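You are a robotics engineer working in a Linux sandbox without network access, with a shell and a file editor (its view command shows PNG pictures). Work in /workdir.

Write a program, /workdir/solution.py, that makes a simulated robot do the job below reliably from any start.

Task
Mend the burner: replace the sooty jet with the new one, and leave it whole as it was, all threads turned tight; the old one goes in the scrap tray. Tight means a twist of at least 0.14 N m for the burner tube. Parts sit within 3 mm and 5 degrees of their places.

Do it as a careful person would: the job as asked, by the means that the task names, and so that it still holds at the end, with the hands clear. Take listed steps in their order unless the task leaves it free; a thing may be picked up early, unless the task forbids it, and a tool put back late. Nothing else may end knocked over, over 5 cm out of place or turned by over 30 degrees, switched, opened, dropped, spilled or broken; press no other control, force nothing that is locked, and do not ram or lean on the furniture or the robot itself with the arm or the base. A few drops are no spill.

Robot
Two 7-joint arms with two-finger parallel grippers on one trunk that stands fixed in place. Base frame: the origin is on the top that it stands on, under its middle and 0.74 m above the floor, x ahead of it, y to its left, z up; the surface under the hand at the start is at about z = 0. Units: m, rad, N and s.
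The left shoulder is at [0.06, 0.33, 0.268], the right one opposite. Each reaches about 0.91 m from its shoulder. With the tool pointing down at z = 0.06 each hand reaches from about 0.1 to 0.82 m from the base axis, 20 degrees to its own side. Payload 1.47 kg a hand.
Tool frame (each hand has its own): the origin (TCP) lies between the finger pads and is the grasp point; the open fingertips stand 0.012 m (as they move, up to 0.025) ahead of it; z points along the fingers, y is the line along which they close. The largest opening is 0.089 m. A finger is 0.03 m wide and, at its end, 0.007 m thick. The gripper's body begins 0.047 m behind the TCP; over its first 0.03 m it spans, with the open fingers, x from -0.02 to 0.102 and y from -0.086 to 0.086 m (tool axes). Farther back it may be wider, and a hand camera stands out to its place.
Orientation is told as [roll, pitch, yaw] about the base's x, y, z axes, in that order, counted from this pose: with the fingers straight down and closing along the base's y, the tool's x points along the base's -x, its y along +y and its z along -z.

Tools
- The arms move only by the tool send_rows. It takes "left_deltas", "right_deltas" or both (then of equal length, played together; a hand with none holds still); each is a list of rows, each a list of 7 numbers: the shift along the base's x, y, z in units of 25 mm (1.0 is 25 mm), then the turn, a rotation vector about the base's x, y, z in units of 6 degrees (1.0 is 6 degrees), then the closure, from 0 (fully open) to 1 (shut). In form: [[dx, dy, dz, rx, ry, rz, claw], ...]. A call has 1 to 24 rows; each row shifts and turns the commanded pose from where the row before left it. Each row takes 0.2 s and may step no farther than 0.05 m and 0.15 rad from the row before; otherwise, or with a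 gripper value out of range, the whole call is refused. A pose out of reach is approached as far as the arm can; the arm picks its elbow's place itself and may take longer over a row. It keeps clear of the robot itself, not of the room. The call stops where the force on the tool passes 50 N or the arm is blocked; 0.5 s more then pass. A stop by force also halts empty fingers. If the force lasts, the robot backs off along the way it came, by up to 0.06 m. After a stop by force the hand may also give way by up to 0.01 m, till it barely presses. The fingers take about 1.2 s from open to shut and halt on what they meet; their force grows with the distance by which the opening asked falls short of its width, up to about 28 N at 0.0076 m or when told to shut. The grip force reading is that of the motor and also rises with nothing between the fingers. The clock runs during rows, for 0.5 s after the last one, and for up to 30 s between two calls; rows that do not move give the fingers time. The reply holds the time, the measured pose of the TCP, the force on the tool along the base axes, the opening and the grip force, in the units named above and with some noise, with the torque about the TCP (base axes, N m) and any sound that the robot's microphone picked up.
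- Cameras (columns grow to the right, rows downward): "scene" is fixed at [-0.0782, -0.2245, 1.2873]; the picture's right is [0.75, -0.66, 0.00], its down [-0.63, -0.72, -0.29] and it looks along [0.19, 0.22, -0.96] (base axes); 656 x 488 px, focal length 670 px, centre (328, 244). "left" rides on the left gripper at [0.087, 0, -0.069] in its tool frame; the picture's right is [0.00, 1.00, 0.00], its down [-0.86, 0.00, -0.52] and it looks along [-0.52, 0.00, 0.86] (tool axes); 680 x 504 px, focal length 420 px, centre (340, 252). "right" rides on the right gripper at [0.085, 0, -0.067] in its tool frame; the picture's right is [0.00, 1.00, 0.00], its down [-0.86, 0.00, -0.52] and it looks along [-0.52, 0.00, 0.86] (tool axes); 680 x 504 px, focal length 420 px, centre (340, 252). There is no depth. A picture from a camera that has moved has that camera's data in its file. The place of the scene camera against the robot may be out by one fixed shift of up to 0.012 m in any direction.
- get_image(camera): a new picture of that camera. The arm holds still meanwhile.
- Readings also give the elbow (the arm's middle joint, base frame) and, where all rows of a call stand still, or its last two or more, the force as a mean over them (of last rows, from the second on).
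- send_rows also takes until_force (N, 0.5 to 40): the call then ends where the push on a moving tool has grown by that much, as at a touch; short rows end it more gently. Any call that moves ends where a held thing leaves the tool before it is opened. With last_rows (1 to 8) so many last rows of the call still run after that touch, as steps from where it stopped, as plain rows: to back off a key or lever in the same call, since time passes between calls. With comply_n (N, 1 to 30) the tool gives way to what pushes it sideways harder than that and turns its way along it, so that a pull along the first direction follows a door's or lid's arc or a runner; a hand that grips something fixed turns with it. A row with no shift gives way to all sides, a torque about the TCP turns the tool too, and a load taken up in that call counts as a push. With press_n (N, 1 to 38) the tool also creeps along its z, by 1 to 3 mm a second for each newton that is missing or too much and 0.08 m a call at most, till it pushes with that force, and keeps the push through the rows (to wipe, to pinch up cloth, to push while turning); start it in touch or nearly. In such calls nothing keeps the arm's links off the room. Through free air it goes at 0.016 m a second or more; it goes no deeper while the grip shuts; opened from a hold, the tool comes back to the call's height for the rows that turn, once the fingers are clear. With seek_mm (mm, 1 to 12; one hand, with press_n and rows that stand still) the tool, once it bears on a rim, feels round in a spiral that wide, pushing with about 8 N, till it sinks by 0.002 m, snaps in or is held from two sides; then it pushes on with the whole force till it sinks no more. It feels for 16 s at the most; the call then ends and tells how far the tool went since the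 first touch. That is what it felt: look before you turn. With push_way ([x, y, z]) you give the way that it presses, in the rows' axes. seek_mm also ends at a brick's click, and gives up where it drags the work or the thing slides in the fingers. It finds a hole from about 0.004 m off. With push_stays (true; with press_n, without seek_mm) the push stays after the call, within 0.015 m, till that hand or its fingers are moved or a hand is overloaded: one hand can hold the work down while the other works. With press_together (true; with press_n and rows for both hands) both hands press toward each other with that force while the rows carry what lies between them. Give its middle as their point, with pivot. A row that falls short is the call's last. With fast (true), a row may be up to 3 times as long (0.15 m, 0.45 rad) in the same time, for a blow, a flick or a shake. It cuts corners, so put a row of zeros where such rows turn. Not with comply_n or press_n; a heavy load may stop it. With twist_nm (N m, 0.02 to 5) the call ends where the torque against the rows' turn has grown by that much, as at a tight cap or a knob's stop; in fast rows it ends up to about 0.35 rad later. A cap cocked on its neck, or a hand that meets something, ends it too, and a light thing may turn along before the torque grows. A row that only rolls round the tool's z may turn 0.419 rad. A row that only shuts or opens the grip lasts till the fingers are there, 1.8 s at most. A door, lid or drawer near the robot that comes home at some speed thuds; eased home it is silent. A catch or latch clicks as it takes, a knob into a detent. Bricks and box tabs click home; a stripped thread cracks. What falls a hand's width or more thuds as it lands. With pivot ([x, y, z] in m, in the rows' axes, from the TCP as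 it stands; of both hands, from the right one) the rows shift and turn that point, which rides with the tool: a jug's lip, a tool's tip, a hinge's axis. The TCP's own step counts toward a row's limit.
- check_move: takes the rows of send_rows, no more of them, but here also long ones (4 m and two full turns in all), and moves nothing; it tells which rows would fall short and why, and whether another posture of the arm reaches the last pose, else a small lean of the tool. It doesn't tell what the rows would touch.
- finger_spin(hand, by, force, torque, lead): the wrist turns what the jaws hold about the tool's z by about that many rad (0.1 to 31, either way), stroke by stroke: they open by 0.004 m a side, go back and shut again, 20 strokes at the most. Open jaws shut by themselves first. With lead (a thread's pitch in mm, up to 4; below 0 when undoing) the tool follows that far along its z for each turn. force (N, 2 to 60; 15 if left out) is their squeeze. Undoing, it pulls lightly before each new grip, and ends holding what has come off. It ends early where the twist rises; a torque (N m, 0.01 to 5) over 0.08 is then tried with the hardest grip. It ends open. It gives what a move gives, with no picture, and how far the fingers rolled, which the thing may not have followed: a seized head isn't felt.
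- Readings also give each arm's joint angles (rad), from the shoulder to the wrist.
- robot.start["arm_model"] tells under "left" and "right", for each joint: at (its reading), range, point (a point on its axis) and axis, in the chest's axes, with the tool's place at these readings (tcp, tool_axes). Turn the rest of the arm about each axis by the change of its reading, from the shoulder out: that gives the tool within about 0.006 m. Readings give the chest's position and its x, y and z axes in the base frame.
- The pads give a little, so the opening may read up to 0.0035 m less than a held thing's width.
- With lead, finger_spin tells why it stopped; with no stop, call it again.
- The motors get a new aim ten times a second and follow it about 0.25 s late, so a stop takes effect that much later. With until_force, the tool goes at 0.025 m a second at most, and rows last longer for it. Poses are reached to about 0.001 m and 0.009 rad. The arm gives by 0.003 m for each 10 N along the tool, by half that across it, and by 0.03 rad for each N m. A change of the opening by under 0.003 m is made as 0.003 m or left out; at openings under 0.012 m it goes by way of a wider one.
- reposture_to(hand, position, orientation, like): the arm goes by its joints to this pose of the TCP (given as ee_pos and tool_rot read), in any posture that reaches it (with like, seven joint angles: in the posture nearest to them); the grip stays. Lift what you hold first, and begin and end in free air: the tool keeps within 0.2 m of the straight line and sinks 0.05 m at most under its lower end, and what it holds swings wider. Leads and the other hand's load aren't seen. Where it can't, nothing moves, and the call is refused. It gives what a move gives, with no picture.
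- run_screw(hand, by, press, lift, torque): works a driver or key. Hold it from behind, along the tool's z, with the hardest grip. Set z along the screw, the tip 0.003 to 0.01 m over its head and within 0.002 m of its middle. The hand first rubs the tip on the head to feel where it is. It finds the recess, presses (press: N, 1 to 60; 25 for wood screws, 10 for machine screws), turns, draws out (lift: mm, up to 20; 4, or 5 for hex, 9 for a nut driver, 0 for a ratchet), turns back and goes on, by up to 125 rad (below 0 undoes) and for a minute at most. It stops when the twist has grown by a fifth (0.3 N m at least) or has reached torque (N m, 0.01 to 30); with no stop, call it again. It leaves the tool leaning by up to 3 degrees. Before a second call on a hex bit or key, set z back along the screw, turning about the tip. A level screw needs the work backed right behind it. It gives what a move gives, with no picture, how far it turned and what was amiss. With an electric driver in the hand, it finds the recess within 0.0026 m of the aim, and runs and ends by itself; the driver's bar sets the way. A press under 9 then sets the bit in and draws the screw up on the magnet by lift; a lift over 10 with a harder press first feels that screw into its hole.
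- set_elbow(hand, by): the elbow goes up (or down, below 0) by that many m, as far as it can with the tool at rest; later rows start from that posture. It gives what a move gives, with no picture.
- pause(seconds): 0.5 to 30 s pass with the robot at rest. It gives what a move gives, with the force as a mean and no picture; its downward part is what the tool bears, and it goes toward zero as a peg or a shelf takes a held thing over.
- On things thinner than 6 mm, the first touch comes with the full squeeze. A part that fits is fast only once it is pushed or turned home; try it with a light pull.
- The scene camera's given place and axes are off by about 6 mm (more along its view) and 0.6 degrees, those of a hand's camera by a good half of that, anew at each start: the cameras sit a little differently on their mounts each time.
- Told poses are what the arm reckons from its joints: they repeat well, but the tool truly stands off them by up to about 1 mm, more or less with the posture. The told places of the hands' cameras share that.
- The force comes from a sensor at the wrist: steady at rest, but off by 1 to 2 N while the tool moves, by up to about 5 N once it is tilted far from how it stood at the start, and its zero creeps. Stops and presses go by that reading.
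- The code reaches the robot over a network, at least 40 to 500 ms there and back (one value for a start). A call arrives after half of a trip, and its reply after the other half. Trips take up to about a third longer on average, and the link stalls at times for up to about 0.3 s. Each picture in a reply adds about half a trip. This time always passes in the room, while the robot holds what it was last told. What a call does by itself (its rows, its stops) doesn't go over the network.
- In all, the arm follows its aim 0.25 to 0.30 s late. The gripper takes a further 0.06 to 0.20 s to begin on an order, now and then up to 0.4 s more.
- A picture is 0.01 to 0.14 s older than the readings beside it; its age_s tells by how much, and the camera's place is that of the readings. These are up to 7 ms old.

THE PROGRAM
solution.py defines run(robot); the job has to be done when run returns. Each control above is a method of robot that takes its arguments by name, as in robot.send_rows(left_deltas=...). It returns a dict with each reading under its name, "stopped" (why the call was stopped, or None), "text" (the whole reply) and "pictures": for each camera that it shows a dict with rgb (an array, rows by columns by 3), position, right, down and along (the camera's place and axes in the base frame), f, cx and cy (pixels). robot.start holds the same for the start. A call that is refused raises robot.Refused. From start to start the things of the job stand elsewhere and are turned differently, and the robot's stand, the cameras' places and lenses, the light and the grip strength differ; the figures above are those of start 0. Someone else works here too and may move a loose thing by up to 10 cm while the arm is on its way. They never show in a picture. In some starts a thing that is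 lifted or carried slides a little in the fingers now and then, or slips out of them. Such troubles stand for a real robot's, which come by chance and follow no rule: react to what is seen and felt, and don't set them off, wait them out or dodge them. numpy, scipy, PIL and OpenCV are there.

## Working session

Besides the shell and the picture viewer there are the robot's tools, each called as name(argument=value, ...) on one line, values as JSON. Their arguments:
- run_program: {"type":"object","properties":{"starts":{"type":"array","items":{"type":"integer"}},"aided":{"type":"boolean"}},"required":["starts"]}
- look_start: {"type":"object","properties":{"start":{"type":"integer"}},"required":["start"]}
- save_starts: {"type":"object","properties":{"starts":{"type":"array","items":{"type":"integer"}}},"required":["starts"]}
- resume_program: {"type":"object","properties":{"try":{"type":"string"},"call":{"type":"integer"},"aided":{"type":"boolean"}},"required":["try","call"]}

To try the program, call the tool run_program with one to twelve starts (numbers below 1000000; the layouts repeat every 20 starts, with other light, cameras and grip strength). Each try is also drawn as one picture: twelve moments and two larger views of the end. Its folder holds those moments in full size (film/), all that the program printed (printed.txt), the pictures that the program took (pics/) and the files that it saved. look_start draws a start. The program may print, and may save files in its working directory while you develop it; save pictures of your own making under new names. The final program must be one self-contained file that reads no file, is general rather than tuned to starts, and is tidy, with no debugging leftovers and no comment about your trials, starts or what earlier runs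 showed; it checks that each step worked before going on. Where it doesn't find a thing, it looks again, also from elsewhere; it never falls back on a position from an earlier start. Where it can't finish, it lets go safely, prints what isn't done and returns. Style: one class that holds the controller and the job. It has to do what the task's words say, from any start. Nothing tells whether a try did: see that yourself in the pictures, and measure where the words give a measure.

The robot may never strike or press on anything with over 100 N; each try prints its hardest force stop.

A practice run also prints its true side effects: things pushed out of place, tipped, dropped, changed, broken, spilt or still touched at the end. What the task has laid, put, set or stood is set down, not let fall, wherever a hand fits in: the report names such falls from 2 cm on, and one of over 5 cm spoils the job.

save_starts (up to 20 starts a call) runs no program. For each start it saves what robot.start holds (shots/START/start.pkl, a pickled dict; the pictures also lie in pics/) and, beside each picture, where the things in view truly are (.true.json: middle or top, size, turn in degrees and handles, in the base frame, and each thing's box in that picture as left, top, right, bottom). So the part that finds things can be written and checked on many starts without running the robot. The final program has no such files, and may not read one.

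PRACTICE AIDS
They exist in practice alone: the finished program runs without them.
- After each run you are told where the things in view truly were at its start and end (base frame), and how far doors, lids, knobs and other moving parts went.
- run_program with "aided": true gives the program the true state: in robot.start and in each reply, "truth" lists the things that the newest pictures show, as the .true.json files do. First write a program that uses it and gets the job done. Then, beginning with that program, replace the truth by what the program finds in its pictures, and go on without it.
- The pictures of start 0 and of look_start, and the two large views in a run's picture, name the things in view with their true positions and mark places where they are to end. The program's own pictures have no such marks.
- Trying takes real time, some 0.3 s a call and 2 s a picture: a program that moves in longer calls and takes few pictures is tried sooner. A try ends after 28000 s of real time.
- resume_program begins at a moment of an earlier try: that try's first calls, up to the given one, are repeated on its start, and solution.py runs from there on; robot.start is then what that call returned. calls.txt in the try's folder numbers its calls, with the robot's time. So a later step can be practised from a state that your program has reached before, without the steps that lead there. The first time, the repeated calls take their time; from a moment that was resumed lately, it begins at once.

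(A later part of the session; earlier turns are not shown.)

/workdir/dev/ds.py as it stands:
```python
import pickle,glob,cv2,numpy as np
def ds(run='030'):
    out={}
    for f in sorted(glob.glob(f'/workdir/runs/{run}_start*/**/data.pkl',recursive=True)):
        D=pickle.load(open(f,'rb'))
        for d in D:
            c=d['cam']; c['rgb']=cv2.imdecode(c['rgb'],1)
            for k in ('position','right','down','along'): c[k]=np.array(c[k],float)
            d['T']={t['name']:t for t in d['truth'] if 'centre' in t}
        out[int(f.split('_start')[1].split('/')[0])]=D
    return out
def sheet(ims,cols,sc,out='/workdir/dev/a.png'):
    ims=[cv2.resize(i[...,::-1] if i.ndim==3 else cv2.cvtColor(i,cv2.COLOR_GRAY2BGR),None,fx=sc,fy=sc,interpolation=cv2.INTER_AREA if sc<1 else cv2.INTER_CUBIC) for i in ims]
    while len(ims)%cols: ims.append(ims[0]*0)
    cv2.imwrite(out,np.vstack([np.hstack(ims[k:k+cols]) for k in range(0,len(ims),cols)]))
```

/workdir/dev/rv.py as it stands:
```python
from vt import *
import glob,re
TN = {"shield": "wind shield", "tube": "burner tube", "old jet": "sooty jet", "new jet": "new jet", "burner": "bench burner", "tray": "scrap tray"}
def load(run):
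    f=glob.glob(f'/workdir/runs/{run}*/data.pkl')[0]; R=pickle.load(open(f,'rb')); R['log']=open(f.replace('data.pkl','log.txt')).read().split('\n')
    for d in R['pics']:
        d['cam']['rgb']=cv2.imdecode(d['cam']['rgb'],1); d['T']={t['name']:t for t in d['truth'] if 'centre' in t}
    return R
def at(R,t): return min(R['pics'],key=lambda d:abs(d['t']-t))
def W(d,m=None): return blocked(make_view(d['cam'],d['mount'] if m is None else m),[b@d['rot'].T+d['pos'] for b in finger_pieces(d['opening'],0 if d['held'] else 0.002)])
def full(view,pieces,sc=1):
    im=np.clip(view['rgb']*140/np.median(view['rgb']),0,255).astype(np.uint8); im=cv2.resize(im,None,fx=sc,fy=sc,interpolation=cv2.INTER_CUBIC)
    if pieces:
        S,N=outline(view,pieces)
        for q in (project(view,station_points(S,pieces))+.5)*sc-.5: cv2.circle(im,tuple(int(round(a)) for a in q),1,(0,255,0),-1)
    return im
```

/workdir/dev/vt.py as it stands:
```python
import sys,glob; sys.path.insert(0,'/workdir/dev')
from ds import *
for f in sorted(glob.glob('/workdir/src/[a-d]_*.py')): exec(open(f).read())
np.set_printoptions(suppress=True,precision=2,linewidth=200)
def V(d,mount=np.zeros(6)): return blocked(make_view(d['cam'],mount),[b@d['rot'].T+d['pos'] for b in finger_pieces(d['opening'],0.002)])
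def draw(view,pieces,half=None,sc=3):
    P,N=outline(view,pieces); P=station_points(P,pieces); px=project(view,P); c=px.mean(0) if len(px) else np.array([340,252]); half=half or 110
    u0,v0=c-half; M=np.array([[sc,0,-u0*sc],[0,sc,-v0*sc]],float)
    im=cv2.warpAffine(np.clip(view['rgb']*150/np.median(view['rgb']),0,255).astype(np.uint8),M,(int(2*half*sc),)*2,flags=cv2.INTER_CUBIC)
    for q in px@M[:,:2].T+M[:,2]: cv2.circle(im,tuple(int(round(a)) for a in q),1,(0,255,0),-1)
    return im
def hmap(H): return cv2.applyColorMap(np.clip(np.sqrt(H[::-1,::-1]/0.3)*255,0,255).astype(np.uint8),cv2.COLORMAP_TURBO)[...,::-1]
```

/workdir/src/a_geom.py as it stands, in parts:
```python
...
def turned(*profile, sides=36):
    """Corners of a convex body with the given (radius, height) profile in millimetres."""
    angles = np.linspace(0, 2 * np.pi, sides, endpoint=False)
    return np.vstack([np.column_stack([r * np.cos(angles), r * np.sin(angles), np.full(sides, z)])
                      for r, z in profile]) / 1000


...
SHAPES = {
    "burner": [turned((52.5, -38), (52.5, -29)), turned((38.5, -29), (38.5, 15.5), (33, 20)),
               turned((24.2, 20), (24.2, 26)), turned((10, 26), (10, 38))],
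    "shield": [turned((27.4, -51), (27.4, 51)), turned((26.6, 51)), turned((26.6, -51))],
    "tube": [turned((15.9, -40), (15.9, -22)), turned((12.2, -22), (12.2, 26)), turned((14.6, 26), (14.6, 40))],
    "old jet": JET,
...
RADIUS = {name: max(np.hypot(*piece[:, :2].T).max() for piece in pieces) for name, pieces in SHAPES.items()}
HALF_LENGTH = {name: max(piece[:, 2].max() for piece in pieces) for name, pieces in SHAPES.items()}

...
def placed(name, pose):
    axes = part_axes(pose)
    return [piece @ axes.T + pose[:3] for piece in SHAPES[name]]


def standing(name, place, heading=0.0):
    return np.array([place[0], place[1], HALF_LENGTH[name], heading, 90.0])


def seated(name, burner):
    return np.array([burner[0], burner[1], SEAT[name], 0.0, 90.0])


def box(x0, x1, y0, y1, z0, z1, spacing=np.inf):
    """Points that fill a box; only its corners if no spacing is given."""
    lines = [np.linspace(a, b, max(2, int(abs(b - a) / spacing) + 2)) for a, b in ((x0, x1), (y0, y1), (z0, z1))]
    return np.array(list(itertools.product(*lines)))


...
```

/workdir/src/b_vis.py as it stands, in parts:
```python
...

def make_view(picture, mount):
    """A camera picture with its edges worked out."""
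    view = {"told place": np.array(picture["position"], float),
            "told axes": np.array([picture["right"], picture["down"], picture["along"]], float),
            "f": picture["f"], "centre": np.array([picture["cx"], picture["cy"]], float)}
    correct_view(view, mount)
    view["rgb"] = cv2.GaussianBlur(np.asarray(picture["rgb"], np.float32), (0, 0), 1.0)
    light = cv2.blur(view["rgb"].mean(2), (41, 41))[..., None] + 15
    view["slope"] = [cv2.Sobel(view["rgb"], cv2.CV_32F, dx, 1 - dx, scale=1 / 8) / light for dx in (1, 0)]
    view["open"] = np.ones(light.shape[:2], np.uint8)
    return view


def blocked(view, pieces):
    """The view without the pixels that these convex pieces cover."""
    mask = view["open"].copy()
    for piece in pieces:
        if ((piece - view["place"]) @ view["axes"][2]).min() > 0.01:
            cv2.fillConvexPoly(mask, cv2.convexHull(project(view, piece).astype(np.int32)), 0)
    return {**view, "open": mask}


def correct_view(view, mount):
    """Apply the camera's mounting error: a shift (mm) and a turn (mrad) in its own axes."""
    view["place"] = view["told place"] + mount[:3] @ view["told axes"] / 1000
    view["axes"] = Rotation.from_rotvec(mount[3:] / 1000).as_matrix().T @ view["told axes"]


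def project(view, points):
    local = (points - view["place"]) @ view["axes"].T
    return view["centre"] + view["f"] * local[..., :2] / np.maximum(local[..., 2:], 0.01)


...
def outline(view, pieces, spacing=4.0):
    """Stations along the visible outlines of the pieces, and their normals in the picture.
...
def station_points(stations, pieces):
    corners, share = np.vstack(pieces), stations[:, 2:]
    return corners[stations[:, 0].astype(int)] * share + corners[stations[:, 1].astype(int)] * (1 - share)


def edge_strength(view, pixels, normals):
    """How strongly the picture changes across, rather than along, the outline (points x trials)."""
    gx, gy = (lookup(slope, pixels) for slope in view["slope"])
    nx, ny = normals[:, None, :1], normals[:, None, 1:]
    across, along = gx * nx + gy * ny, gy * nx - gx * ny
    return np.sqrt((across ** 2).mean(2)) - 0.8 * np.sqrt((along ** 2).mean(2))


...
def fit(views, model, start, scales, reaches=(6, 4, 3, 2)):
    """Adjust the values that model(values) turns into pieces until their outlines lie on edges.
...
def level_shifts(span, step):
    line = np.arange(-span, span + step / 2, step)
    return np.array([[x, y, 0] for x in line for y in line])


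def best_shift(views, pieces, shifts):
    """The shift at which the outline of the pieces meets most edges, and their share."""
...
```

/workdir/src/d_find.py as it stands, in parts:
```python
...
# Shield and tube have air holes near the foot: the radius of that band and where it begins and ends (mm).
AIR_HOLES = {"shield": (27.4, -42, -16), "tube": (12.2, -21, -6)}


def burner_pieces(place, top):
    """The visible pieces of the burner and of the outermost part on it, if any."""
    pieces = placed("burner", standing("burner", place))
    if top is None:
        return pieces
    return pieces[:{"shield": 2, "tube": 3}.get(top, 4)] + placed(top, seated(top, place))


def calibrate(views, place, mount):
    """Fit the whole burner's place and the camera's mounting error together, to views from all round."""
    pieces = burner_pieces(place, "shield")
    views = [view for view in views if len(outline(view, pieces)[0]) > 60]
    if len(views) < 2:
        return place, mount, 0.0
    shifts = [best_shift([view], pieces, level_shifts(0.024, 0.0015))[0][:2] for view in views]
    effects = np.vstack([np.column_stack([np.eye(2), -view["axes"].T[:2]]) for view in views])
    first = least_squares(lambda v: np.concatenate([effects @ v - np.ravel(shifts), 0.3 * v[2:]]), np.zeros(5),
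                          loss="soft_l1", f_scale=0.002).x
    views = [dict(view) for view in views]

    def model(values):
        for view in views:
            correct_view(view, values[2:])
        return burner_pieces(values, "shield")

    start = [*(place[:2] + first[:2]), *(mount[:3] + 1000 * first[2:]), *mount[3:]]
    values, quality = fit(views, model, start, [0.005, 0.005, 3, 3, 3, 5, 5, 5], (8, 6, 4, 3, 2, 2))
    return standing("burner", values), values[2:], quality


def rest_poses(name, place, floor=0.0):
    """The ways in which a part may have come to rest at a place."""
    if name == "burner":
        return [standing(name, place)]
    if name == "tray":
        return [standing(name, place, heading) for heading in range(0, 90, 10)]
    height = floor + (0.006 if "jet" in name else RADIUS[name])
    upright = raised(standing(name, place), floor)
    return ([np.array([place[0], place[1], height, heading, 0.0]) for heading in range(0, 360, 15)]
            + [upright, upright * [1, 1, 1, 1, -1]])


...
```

View /workdir/dev/a.png

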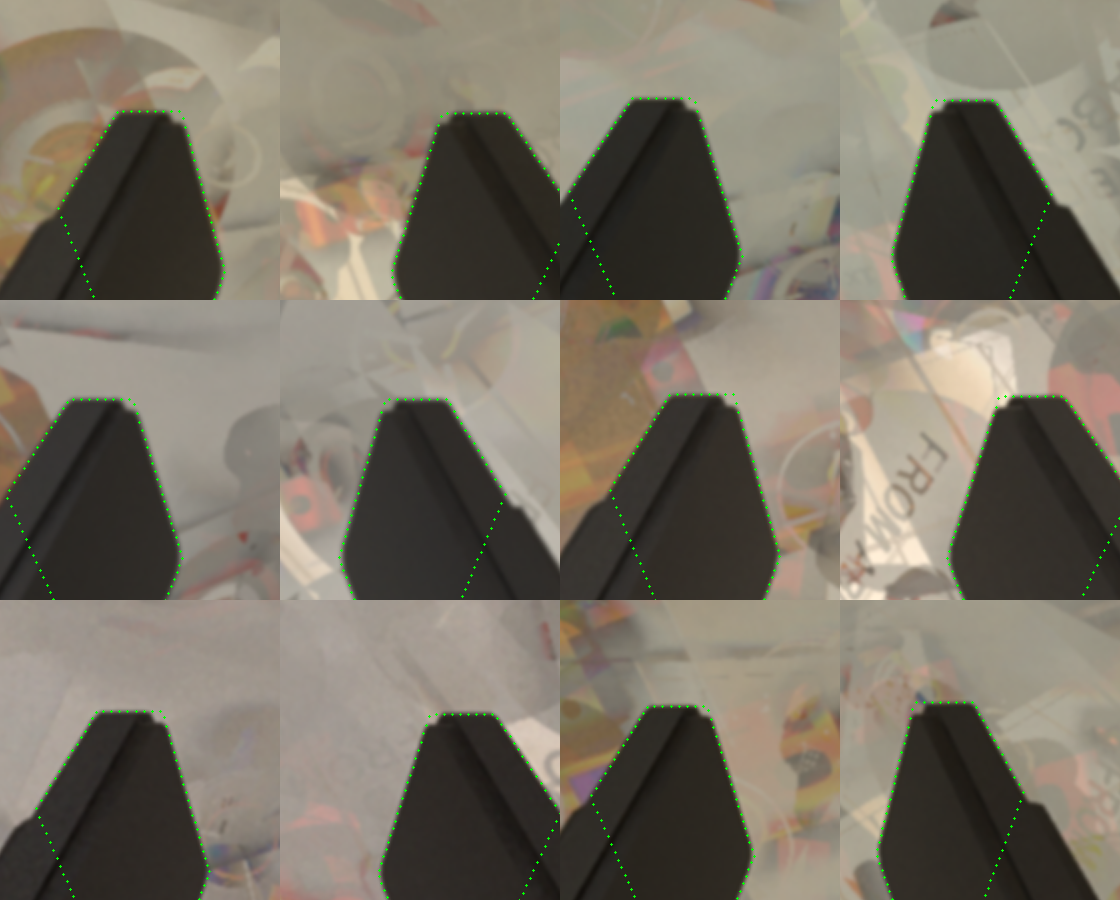

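```bash
cd /workdir; python - <<'E'
import re
s=open('src/d_find.py').read()
a=s.index('def calibrate('); b=s.index('def rest_poses(')
new='''def mount_from_fingertips(views):
    """The camera's mounting error as far as the wide open fingertips tell it."""
    median = np.median([view["rgb"] for view in views], axis=0).mean(2, keepdims=True).repeat(3, 2)
    view = with_edges(views[0], np.clip(median, 0.4 * np.median(median), 0.8 * np.median(median)))
    place, axes = view["tool"]
    tips = [box(-0.0147, 0.0147, side * 0.0446, side * 0.0523, -0.0046, 0.0104) @ axes.T + place for side in (1, -1)]
    correct_view(view, np.zeros(6))
    shifts = box(-0.012, 0.012, -0.012, 0.012, -0.018, 0.018, spacing=0.0012) @ view["axes"]
    shift = -1000 * view["axes"] @ best_shift([view], tips, shifts)[0]

    def model(mount):
        correct_view(view, mount)
        return tips

    return fit([view], model, [*shift, 0, 0, 0], [2, 2, 2, 0, 0, 6], (8, 6, 4, 3, 2))[0]


def calibrate(views, place, mount):
    """Fit the whole burner's place, and the camera's turn about the fingertips, to views from all round."""
    views = [dict(view) for view in views if len(outline(view, burner_pieces(place, "shield"))[0]) > 60]

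    def turned_mount(values):
        turn = np.array([*values[2:], 0])
        return mount + [*np.cross(FINGERTIPS_IN_CAMERA, turn), *turn]

    def model(values):
        for view in views:
            correct_view(view, turned_mount(values))
        return burner_pieces(values, "shield")

    shift, _ = best_shift(views, model([*place[:2], 0, 0]), level_shifts(0.024, 0.0015))
    values, quality = fit(views, model, [*(place[:2] + shift[:2]), 0, 0], [0.003, 0.003, 5, 5], (8, 6, 4, 3, 2, 2))
    return standing("burner", values), turned_mount(values), quality


'''
s=s[:a]+new+s[b:]
s=s.replace('''"tube": (12.2, -21, -6)}
''','''"tube": (12.2, -21, -6)}
FINGERTIPS_IN_CAMERA = np.array([0.0, 0.02, 0.107])
''')
open('src/d_find.py','w').write(s)
s=open('src/b_vis.py').read()
a=s.index('def make_view('); b=s.index('def blocked(')
new='''def make_view(picture, mount, tool):
    """A camera picture, the place and axes of the tool that carried the camera, and the picture's edges."""
    view = {"told place": np.array(picture["position"], float),
            "told axes": np.array([picture["right"], picture["down"], picture["along"]], float),
            "f": picture["f"], "centre": np.array([picture["cx"], picture["cy"]], float), "tool": tool}
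    correct_view(view, mount)
    return with_edges(view, picture["rgb"])


def with_edges(view, rgb):
    rgb = cv2.GaussianBlur(np.asarray(rgb, np.float32), (0, 0), 1.0)
    light = cv2.blur(rgb.mean(2), (41, 41))[..., None] + 15
    slope = [cv2.Sobel(rgb, cv2.CV_32F, dx, 1 - dx, scale=1 / 8) / light for dx in (1, 0)]
    return {**view, "rgb": rgb, "slope": slope, "open": np.ones(rgb.shape[:2], np.uint8)}


'''
s=s[:a]+new+s[b:]
open('src/b_vis.py','w').write(s)
for f in ('dev/vt.py','dev/rv.py'):
    s=open(f).read()
    s=s.replace("make_view(d['cam'],mount)","make_view(d['cam'],mount,(d['pos'],d['rot']))").replace("make_view(d['cam'],d['mount'] if m is None else m)","make_view(d['cam'],d['mount'] if m is None else m,(d['pos'],d['rot']))")
    open(f,'w').write(s)
E
cd dev; cat > t9.py <<'E'
from rv import *
D=ds('030'); M=pickle.load(open('M030.pkl','rb'))
R=load('031'); D[116]=R['pics'][:10]; out={}; dd=[]
for s,L in D.items():
    n=7 if s==116 else 5
    vs=[V(d) for d in L[:n+4]]; m=mount_from_fingertips(vs[:n]); c=np.array([d['T']['bench burner']['centre'] for d in L if 'bench burner' in d['T']][0])
    for v in vs: correct_view(v,m)
    b1,m1,q1=calibrate(vs[:n],c+[.01,.008,0],m); b,m2,q=calibrate(vs,b1,m1); out[s]=m2; dd.append(m2-M[s])
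    print(s,m2.round(1),(m2-M[s]).round(1),'err',((b1[:2]-c[:2])*1000).round(1),((b[:2]-c[:2])*1000).round(1),round(q1,2),round(q,2))
print(np.mean(dd,0),np.std(dd,0),np.mean(list(out.values()),0)); pickle.dump(out,open('F030.pkl','wb'))
E
time python t9.py
```

```text
101 [-2.6  1.1  4.1  8.2 -6.2  1.9] [ 0.9 -0.1 -0.2  1.6 -2.4  0.8] err [-0.3 -0.8] [-0.8 -0.5] 0.66 0.59
102 [ 1.9  0.3  2.2 -1.9  6.5 -2.1] [-1.1 -1.5  1.4 -1.9  3.3  0.6] err [0.2 0. ] [ 0.3 -0. ] 0.64 0.55
104 [ 1.8  0.7  3.9 -5.4  7.5 -0.8] [-0.6  0.5 -0.1  2.3  1.1  1.2] err [ 0.8 -0. ] [0.8 0.1] 0.62 0.57
106 [-4.2  1.7  5.6 -4.   1.5 -2.2] [-2.3  0.9 -0.7  3.2  7.3 -2. ] err [-1.   2.3] [-0.5  1.8] 0.62 0.51
109 [-2.8  0.9  6.2  2.3  1.9 -0.3] [-1.5  1.2 -0.2  4.2  4.3  1.3] err [-0.1  0.4] [-0.1  0.6] 0.72 0.58
110 [ 4.  -1.7 -3.4 -7.3 -0.3  2.2] [-0.4 -0.6 -0.6 -1.7  1.7 -3. ] err [0.5 0. ] [ 0.4 -0.4] 0.69 0.58
113 [-0.   0.9 -7.6  2.1 -2.8 -1.4] [ 0.4 -0.3  0.2  0.2 -1.5  0.3] err [-1.  -0.5] [-0.9 -0.6] 0.71 0.59
118 [ 1.  -0.1  1.8 -1.2  4.9  3.9] [-1.3  0.1  0.6  2.2  3.4 -1.3] err [0.4 0.6] [0.1 0.4] 0.63 0.55
116 [-1.   3.9  4.5  0.2  2.3 -6.1] [-1.1  0.6  1.   3.6  2.1 -1.7] err [-0.4  0.9] [-0.4  1.1] 0.62 0.53
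[-0.8   0.09  0.16  1.53  2.14 -0.42] [0.91 0.78 0.68 2.09 2.79 1.51] [-0.2   0.86  1.93 -0.79  1.71 -0.53]
real	0m15.921s
user	0m15.485s
sys	0m1.130s
```

```bash
cd /workdir/dev; cat > t4.py <<'E'
from rv import *
import sys
runs=sys.argv[1:]
D=ds('030'); F=pickle.load(open('F030.pkl','rb'))
items=[]; M=[]
for r in runs:
    R=load(r); P=[d for d in R['pics'] if 'bench burner' in d['T'] and not d['held'] and d['fitted']]
    cnt={}
    for d in P:
        c=np.array(d['T']['bench burner']['centre']); top=d['fitted'][-1]
        v=W(d); px=project(v,c)
        if np.linalg.norm(c-v['place'])<0.36 and 40<px[0]<640 and 40<px[1]<400 and cnt.get(top,0)<12:
            cnt[top]=cnt.get(top,0)+1; items.append((len(M),v,c,top))
    M.append(F[116] if r=='031' else P[-1]['mount'].copy())
for s,L in D.items():
    for d in L[5:9]:
        if 'bench burner' in d['T']: items.append((len(M),V(d),np.array(d['T']['bench burner']['centre']),'shield'))
    M.append(F[s].copy())
M=np.array(M); U=np.zeros((len(M),4))
def mt(i,u): t=np.array([u[0],u[1],0]); return M[i]+np.r_[np.cross(FINGERTIPS_IN_CAMERA,t),t]
names='rf zf0 zf rb zb0 zb1 rt rc zc0 zc1 rn zn0 zn rs zs0 zs1 ri'.split()
p0=np.array([52,0,12,38.2,16,55,33,24.5,62,64,10.3,64,76,27.4,58,160,26.4]); p=p0.copy()
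def PC(p,c,top):
    rf,zf0,zf,rb,zb0,zb1,rt,rc,zc0,zc1,rn,zn0,zn,rs,zs0,zs1,ri=p
    pc=[turned((rf,zf0),(rf,zf)),turned((rb,zb0),(rb,zb1),(rt,58)),turned((rc,zc0),(rc,zc1)),turned((rn,zn0),(rn,zn))]
    o=c*[1,1,0]
    if top=='shield': return [x+o for x in pc[:2]+[turned((rs,zs0),(rs,zs1)),turned((ri,zs1))]],[]
    n=3 if top=='tube' else 4
    occ=placed(top,seated(top,c))
    return [x+o for x in pc[:n]],occ+[x+[0,0,.005] for x in occ]
def strongest(view,points,normals,reach):
    steps=np.arange(-reach-1,reach+1.5,1.0); st=edge_strength(view,project(view,points)[:,None]+steps[:,None]*normals[:,None],normals)
    b,h,a=st[:,:-2],st[:,1:-1],st[:,2:]; m=np.where((h>=b)&(h>a),h,0); k=m.argmax(1); r=np.arange(len(k))
    bend=(b-2*h+a)[r,k]; return steps[1:-1][k]+np.clip(.5*(b-a)[r,k]/np.minimum(bend,-1e-6),-.5,.5),np.clip((m[r,k]-.008)/.03,0,1)
for it,reach in enumerate((4,4,3,3,3,3,2,2,2)):
    T=[]
    for i,v,c,top in items:
        correct_view(v,mt(i,U[i])); cc=c+np.r_[U[i,2:]/1000,0]; pc,occ=PC(p,cc,top); S,N=outline(blocked(v,occ),pc)
        pts=station_points(S,pc); o,w=(strongest if it<3 else nearest_edges)(v,pts,N,reach); T.append((i,v,c,top,S,N,(project(v,pts)*N).sum(1)+o,w,o,pc))
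    def f(x):
        r=[]; pp=x[:len(p)]; uu=x[len(p):].reshape(-1,4); cache={}
        for i,v,c,top,S,N,g,w,o,_ in T:
            if top not in cache: cache[top]=PC(pp,np.zeros(3),top)[0]
            correct_view(v,mt(i,uu[i])); e=w*((project(v,station_points(S,cache[top])+c*[1,1,0]+np.r_[uu[i,2:]/1000,0])*N).sum(1)-g); r.append(e/np.sqrt(np.hypot(1,e/.7)))
        return np.concatenate(r+[(pp-p0)*1.5,(uu/[3,3,.3,.3]).ravel()])
    x=least_squares(f,np.r_[p,U.ravel()],max_nfev=4).x; p=x[:len(p)]; U=x[len(p):].reshape(-1,4)
print({t:round(float(np.mean([(e[7]*np.exp(-(e[8]/1.5)**2)).mean() for e in T if e[3]==t])),2) for t in set(e[3] for e in T)},dict(zip(names,p.round(1).tolist())))
print(U.T)
ims=[]
for k in (0,5,18,30,38,50):
    i,v,c,top,S,N,g,w,o,pc=T[k]; ims.append(draw(v,pc,half=125,sc=2))
sheet(ims,3,1)
E
time python t4.py 031 | cut -c1-400
```

```text
{'shield': 0.73, 'tube': 0.68, 'old jet': 0.84} {'rf': 51.6, 'zf0': 1.7, 'zf': 11.3, 'rb': 38.1, 'zb0': 17.5, 'zb1': 54.7, 'rt': 33.0, 'rc': 25.2, 'zc0': 63.2, 'zc1': 63.0, 'rn': 10.7, 'zn0': 65.1, 'zn': 76.0, 'rs': 26.9, 'zs0': 58.1, 'zs1': 155.8, 'ri': 26.2}
[[-4.35 -3.65 -3.47 -3.96 -3.81 -2.04 -3.89 -3.74 -3.39]
 [ 4.98 -0.04  0.29  0.34  2.28  1.12  0.68  0.28  0.91]
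 [ 0.21 -0.76  0.34  0.84 -0.19  0.06  0.3  -0.64  0.2 ]
 [ 0.61 -0.51 -0.18  0.08  1.48  0.6  -0.52 -0.76  0.39]]
real	0m30.085s
user	0m35.436s
sys	0m1.440s
```

View /workdir/dev/a.png

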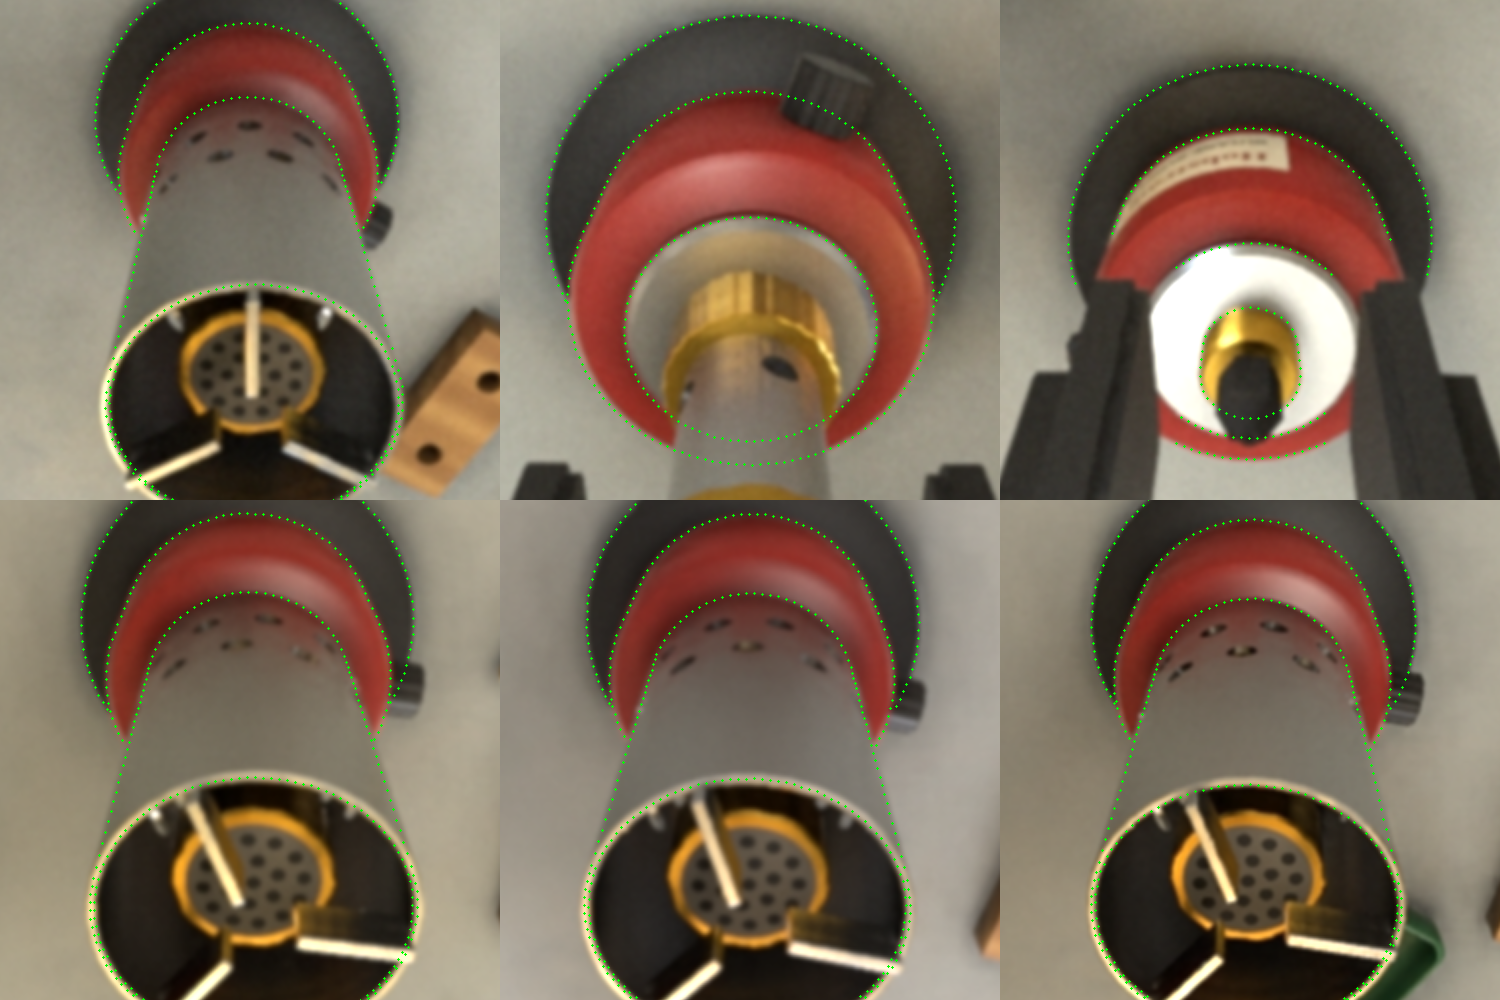

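```bash
cd /workdir; python - <<'E'
s=open('src/a_geom.py').read()
a=s.index('    "burner": [turned'); b=s.index('    "tube": [turned')
s=s[:a]+'''    "burner": [turned((49, -38), (51.7, -36.3), (51.7, -26.7)), turned((38.1, -20.5), (38.1, 16.7), (33, 20)),
               turned((25.2, 25), (25.2, 25.2)), turned((10.7, 27), (10.7, 38))],
    "shield": [turned((27, -51), (27, 47)), turned((26.2, 47)), turned((26.2, -51))],
'''+s[b:]
s=s.replace("HALF_LENGTH = {name: max(piece[:, 2].max() for piece in pieces) for name, pieces in SHAPES.items()}","HALF_LENGTH = {name: -np.vstack(pieces)[:, 2].min() for name, pieces in SHAPES.items()}")
open('src/a_geom.py','w').write(s)
E
cd dev; python t9.py
```

```text
101 [-2.7  0.8  4.2  5.2 -5.5  1.9] [ 0.8 -0.4 -0.1 -1.4 -1.7  0.8] err [-0.8 -0.7] [-0.8 -0.6] 0.72 0.71
102 [ 1.9  0.1  2.2 -4.   6.3 -2.1] [-1.1 -1.7  1.5 -3.9  3.1  0.6] err [ 0.2 -0. ] [ 0.4 -0.2] 0.72 0.71
104 [ 1.8  0.4  3.9 -8.2  7.5 -0.8] [-0.6  0.2 -0.1 -0.5  1.1  1.2] err [0.4 0.2] [0.9 0.1] 0.67 0.68
106 [-4.3  1.3  5.7 -7.6  2.3 -2.2] [-2.4  0.6 -0.6 -0.4  8.1 -2. ] err [-0.6  2. ] [-0.2  1.6] 0.76 0.69
109 [-2.8  0.7  6.3  0.9  2.4 -0.3] [-1.6  1.  -0.2  2.9  4.8  1.3] err [0.  0.4] [0.1 0.6] 0.79 0.75
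110 [ 4.  -2.  -3.3 -9.9  0.2  2.2] [-0.5 -0.9 -0.5 -4.4  2.1 -3. ] err [ 0.2 -0.2] [ 0.4 -0.6] 0.78 0.75
113 [-0.1  0.7 -7.6  0.  -1.9 -1.4] [ 0.3 -0.5  0.3 -1.8 -0.6  0.3] err [-1.  -0.6] [-0.6 -0.9] 0.77 0.73
118 [ 1.  -0.4  1.9 -4.1  5.3  3.9] [-1.4 -0.2  0.7 -0.7  3.8 -1.3] err [0.1 0.8] [0.2 0.4] 0.73 0.73
116 [-1.1  3.5  4.6 -3.7  4.  -6.1] [-1.3  0.2  1.1 -0.3  3.8 -1.7] err [0.1 0.4] [0.  0.7] 0.71 0.7
[-0.86 -0.2   0.22 -1.17  2.72 -0.42] [0.91 0.77 0.68 2.02 2.77 1.51] [-0.26  0.57  1.98 -3.48  2.29 -0.53]
```

```bash
cd /workdir; awk '$1>55 && $1<280' runs/031*/log.txt | grep -E "press_n|until_force" | sed -e "s/'//g" -e 's/press_n: //' -e 's/comply_n: 2//' | cut -c1-150 | head -32
```

```text
  63.9 r n7 {until_force: 3.0} p=[335.6 144.2 142.3] r=[  0.2   0.2 107.9] F=[-0.1, 0.2, 0.2] Tz=0.01 op=46.1 q7=136 
  66.9 r n5 {10, } p=[335.3 144.2 142.4] r=[  0.1   0.  107.9] F=[-0.4, 1.5, 7.4] Tz=-0.01 op=28.7 q7=136 
  70.1 r n12 {10, } p=[334.4 144.7 143.6] r=[ 0.3  0.2 11.7] F=[-2.6, 0.6, 10.8] Tz=-0.03 op=28.7 q7=-112 
  71.7 r n5 {1, } p=[334.3 144.6 143.6] r=[ 0.3  0.2 11.8] F=[-0.5, 2.8, 2.9] Tz=0.02 op=28.7 q7=-112 
  73.1 r n6 {until_force: 4.5} p=[333.9 142.2 143.6] r=[-0.3  0.3 11.8] F=[-0.8, -3.0, 0.5] Tz=0.02 op=28.7 q7=-112 stopped in row 4 (right hand): the
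 112.8 r n7 {until_force: 3.0} p=[336.6 140.8 141.7] r=[  0.1   0.  108. ] F=[-0.5, 0.1, 0.4] Tz=0.0 op=45.5 q7=132 
 115.9 r n5 {10, } p=[335.3 140.8 141.7] r=[  0.2   0.  108.1] F=[-1.8, -2.2, 8.6] Tz=-0.01 op=28.4 q7=132 
 119.1 r n12 {10, } p=[333.7 141.1 142.7] r=[ 0.3  0.  12.1] F=[-1.8, 0.3, 10.6] Tz=-0.03 op=28.4 q7=-119 
 120.7 r n5 {1, } p=[333.6 141.  142.7] r=[ 0.3  0.  12.4] F=[-1.5, 2.4, 2.3] Tz=-0.01 op=28.4 q7=-119 
 122.2 r n6 {until_force: 4.5} p=[334.5 138.4 142.9] r=[ 0.  -0.1 11.8] F=[-0.5, -2.5, 0.0] Tz=0.0 op=28.4 q7=-119 stopped in row 5 (right hand): the 
 160.4 r n7 {until_force: 3.0} p=[336.2 137.6 142.6] r=[ -0.1  -0.1 107.2] F=[-0.5, 0.1, 0.0] Tz=0.0 op=46.4 q7=130 
 163.4 r n5 {10, } p=[335.8 137.5 142.8] r=[ -0.1  -0.2 107.2] F=[-0.7, -0.4, 8.1] Tz=0.01 op=28.4 q7=130 
 166.6 r n12 {10, } p=[334.9 137.9 143.7] r=[ 0.3  0.2 11.2] F=[-3.1, -0.4, 10.6] Tz=-0.03 op=28.4 q7=-123 
 168.2 r n5 {1, } p=[334.8 137.8 143.7] r=[ 0.3  0.1 11.1] F=[0.9, 3.0, 0.6] Tz=0.01 op=28.4 q7=-123 
 169.5 r n6 {until_force: 4.5} p=[334.1 136.4 143.8] r=[ 0.   0.5 11.1] F=[-1.6, -2.1, 0.6] Tz=0.0 op=28.4 q7=-123 stopped in row 3 (right hand): the 
 207.9 r n7 {until_force: 3.0} p=[335.6 137.1 141.8] r=[ -0.2   0.  107.3] F=[-0.3, 0.1, 0.0] Tz=0.01 op=46.4 q7=126 
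 210.9 r n5 {10, } p=[335.1 136.8 142. ] r=[ -0.2   0.  107.4] F=[-1.1, -0.6, 8.4] Tz=0.02 op=28.7 q7=126 
 214.1 r n12 {10, } p=[335.3 136.7 142.9] r=[ 0.3  0.2 11.4] F=[-0.4, 0.1, 10.5] Tz=-0.04 op=28.7 q7=-127 
 215.7 r n5 {1, } p=[335.3 136.5 142.9] r=[ 0.4  0.1 11.3] F=[1.1, 0.9, 3.6] Tz=0.02 op=28.7 q7=-126 
 217.3 r n6 {until_force: 4.5} p=[333.9 134.4 143.4] r=[-0.4  0.6 11.3] F=[-1.3, -2.6, 0.0] Tz=0.01 op=28.7 q7=-126 stopped in row 5 (right hand): the
 256.0 r n7 {until_force: 3.0} p=[333.7 131.8 141.7] r=[ -0.1   0.2 107.6] F=[-0.3, 0.1, 0.1] Tz=-0.01 op=46.4 q7=124 
 259.0 r n5 {10, } p=[333.7 131.8 141.8] r=[ -0.2   0.1 107.6] F=[-0.3, -0.4, 9.1] Tz=-0.01 op=28.4 q7=124 
 262.3 r n12 {10, } p=[332.5 133.  141.7] r=[-0.1  0.2 11.4] F=[-2.2, -1.2, 10.0] Tz=-0.02 op=28.4 q7=-128 
 263.9 r n5 {1, } p=[332.  132.2 142.1] r=[ 0.3  0.2 11.5] F=[-0.8, 2.2, 1.8] Tz=0.0 op=28.4 q7=-129 
 265.7 r n6 {until_force: 4.5} p=[331.6 130.8 148.9] r=[ 0.   0.2 11.5] F=[-0.1, 3.1, -2.6] Tz=-0.01 op=28.4 q7=-128 
 273.1 r n11 {until_force: 2.5} p=[424.3 -74.9  73.5] r=[ -0.4   0.2 -33.2] F=[-0.1, 0.1, -0.1] Tz=0.0 op=28.4 q7=-111 stopped in row 11 (right hand):
```

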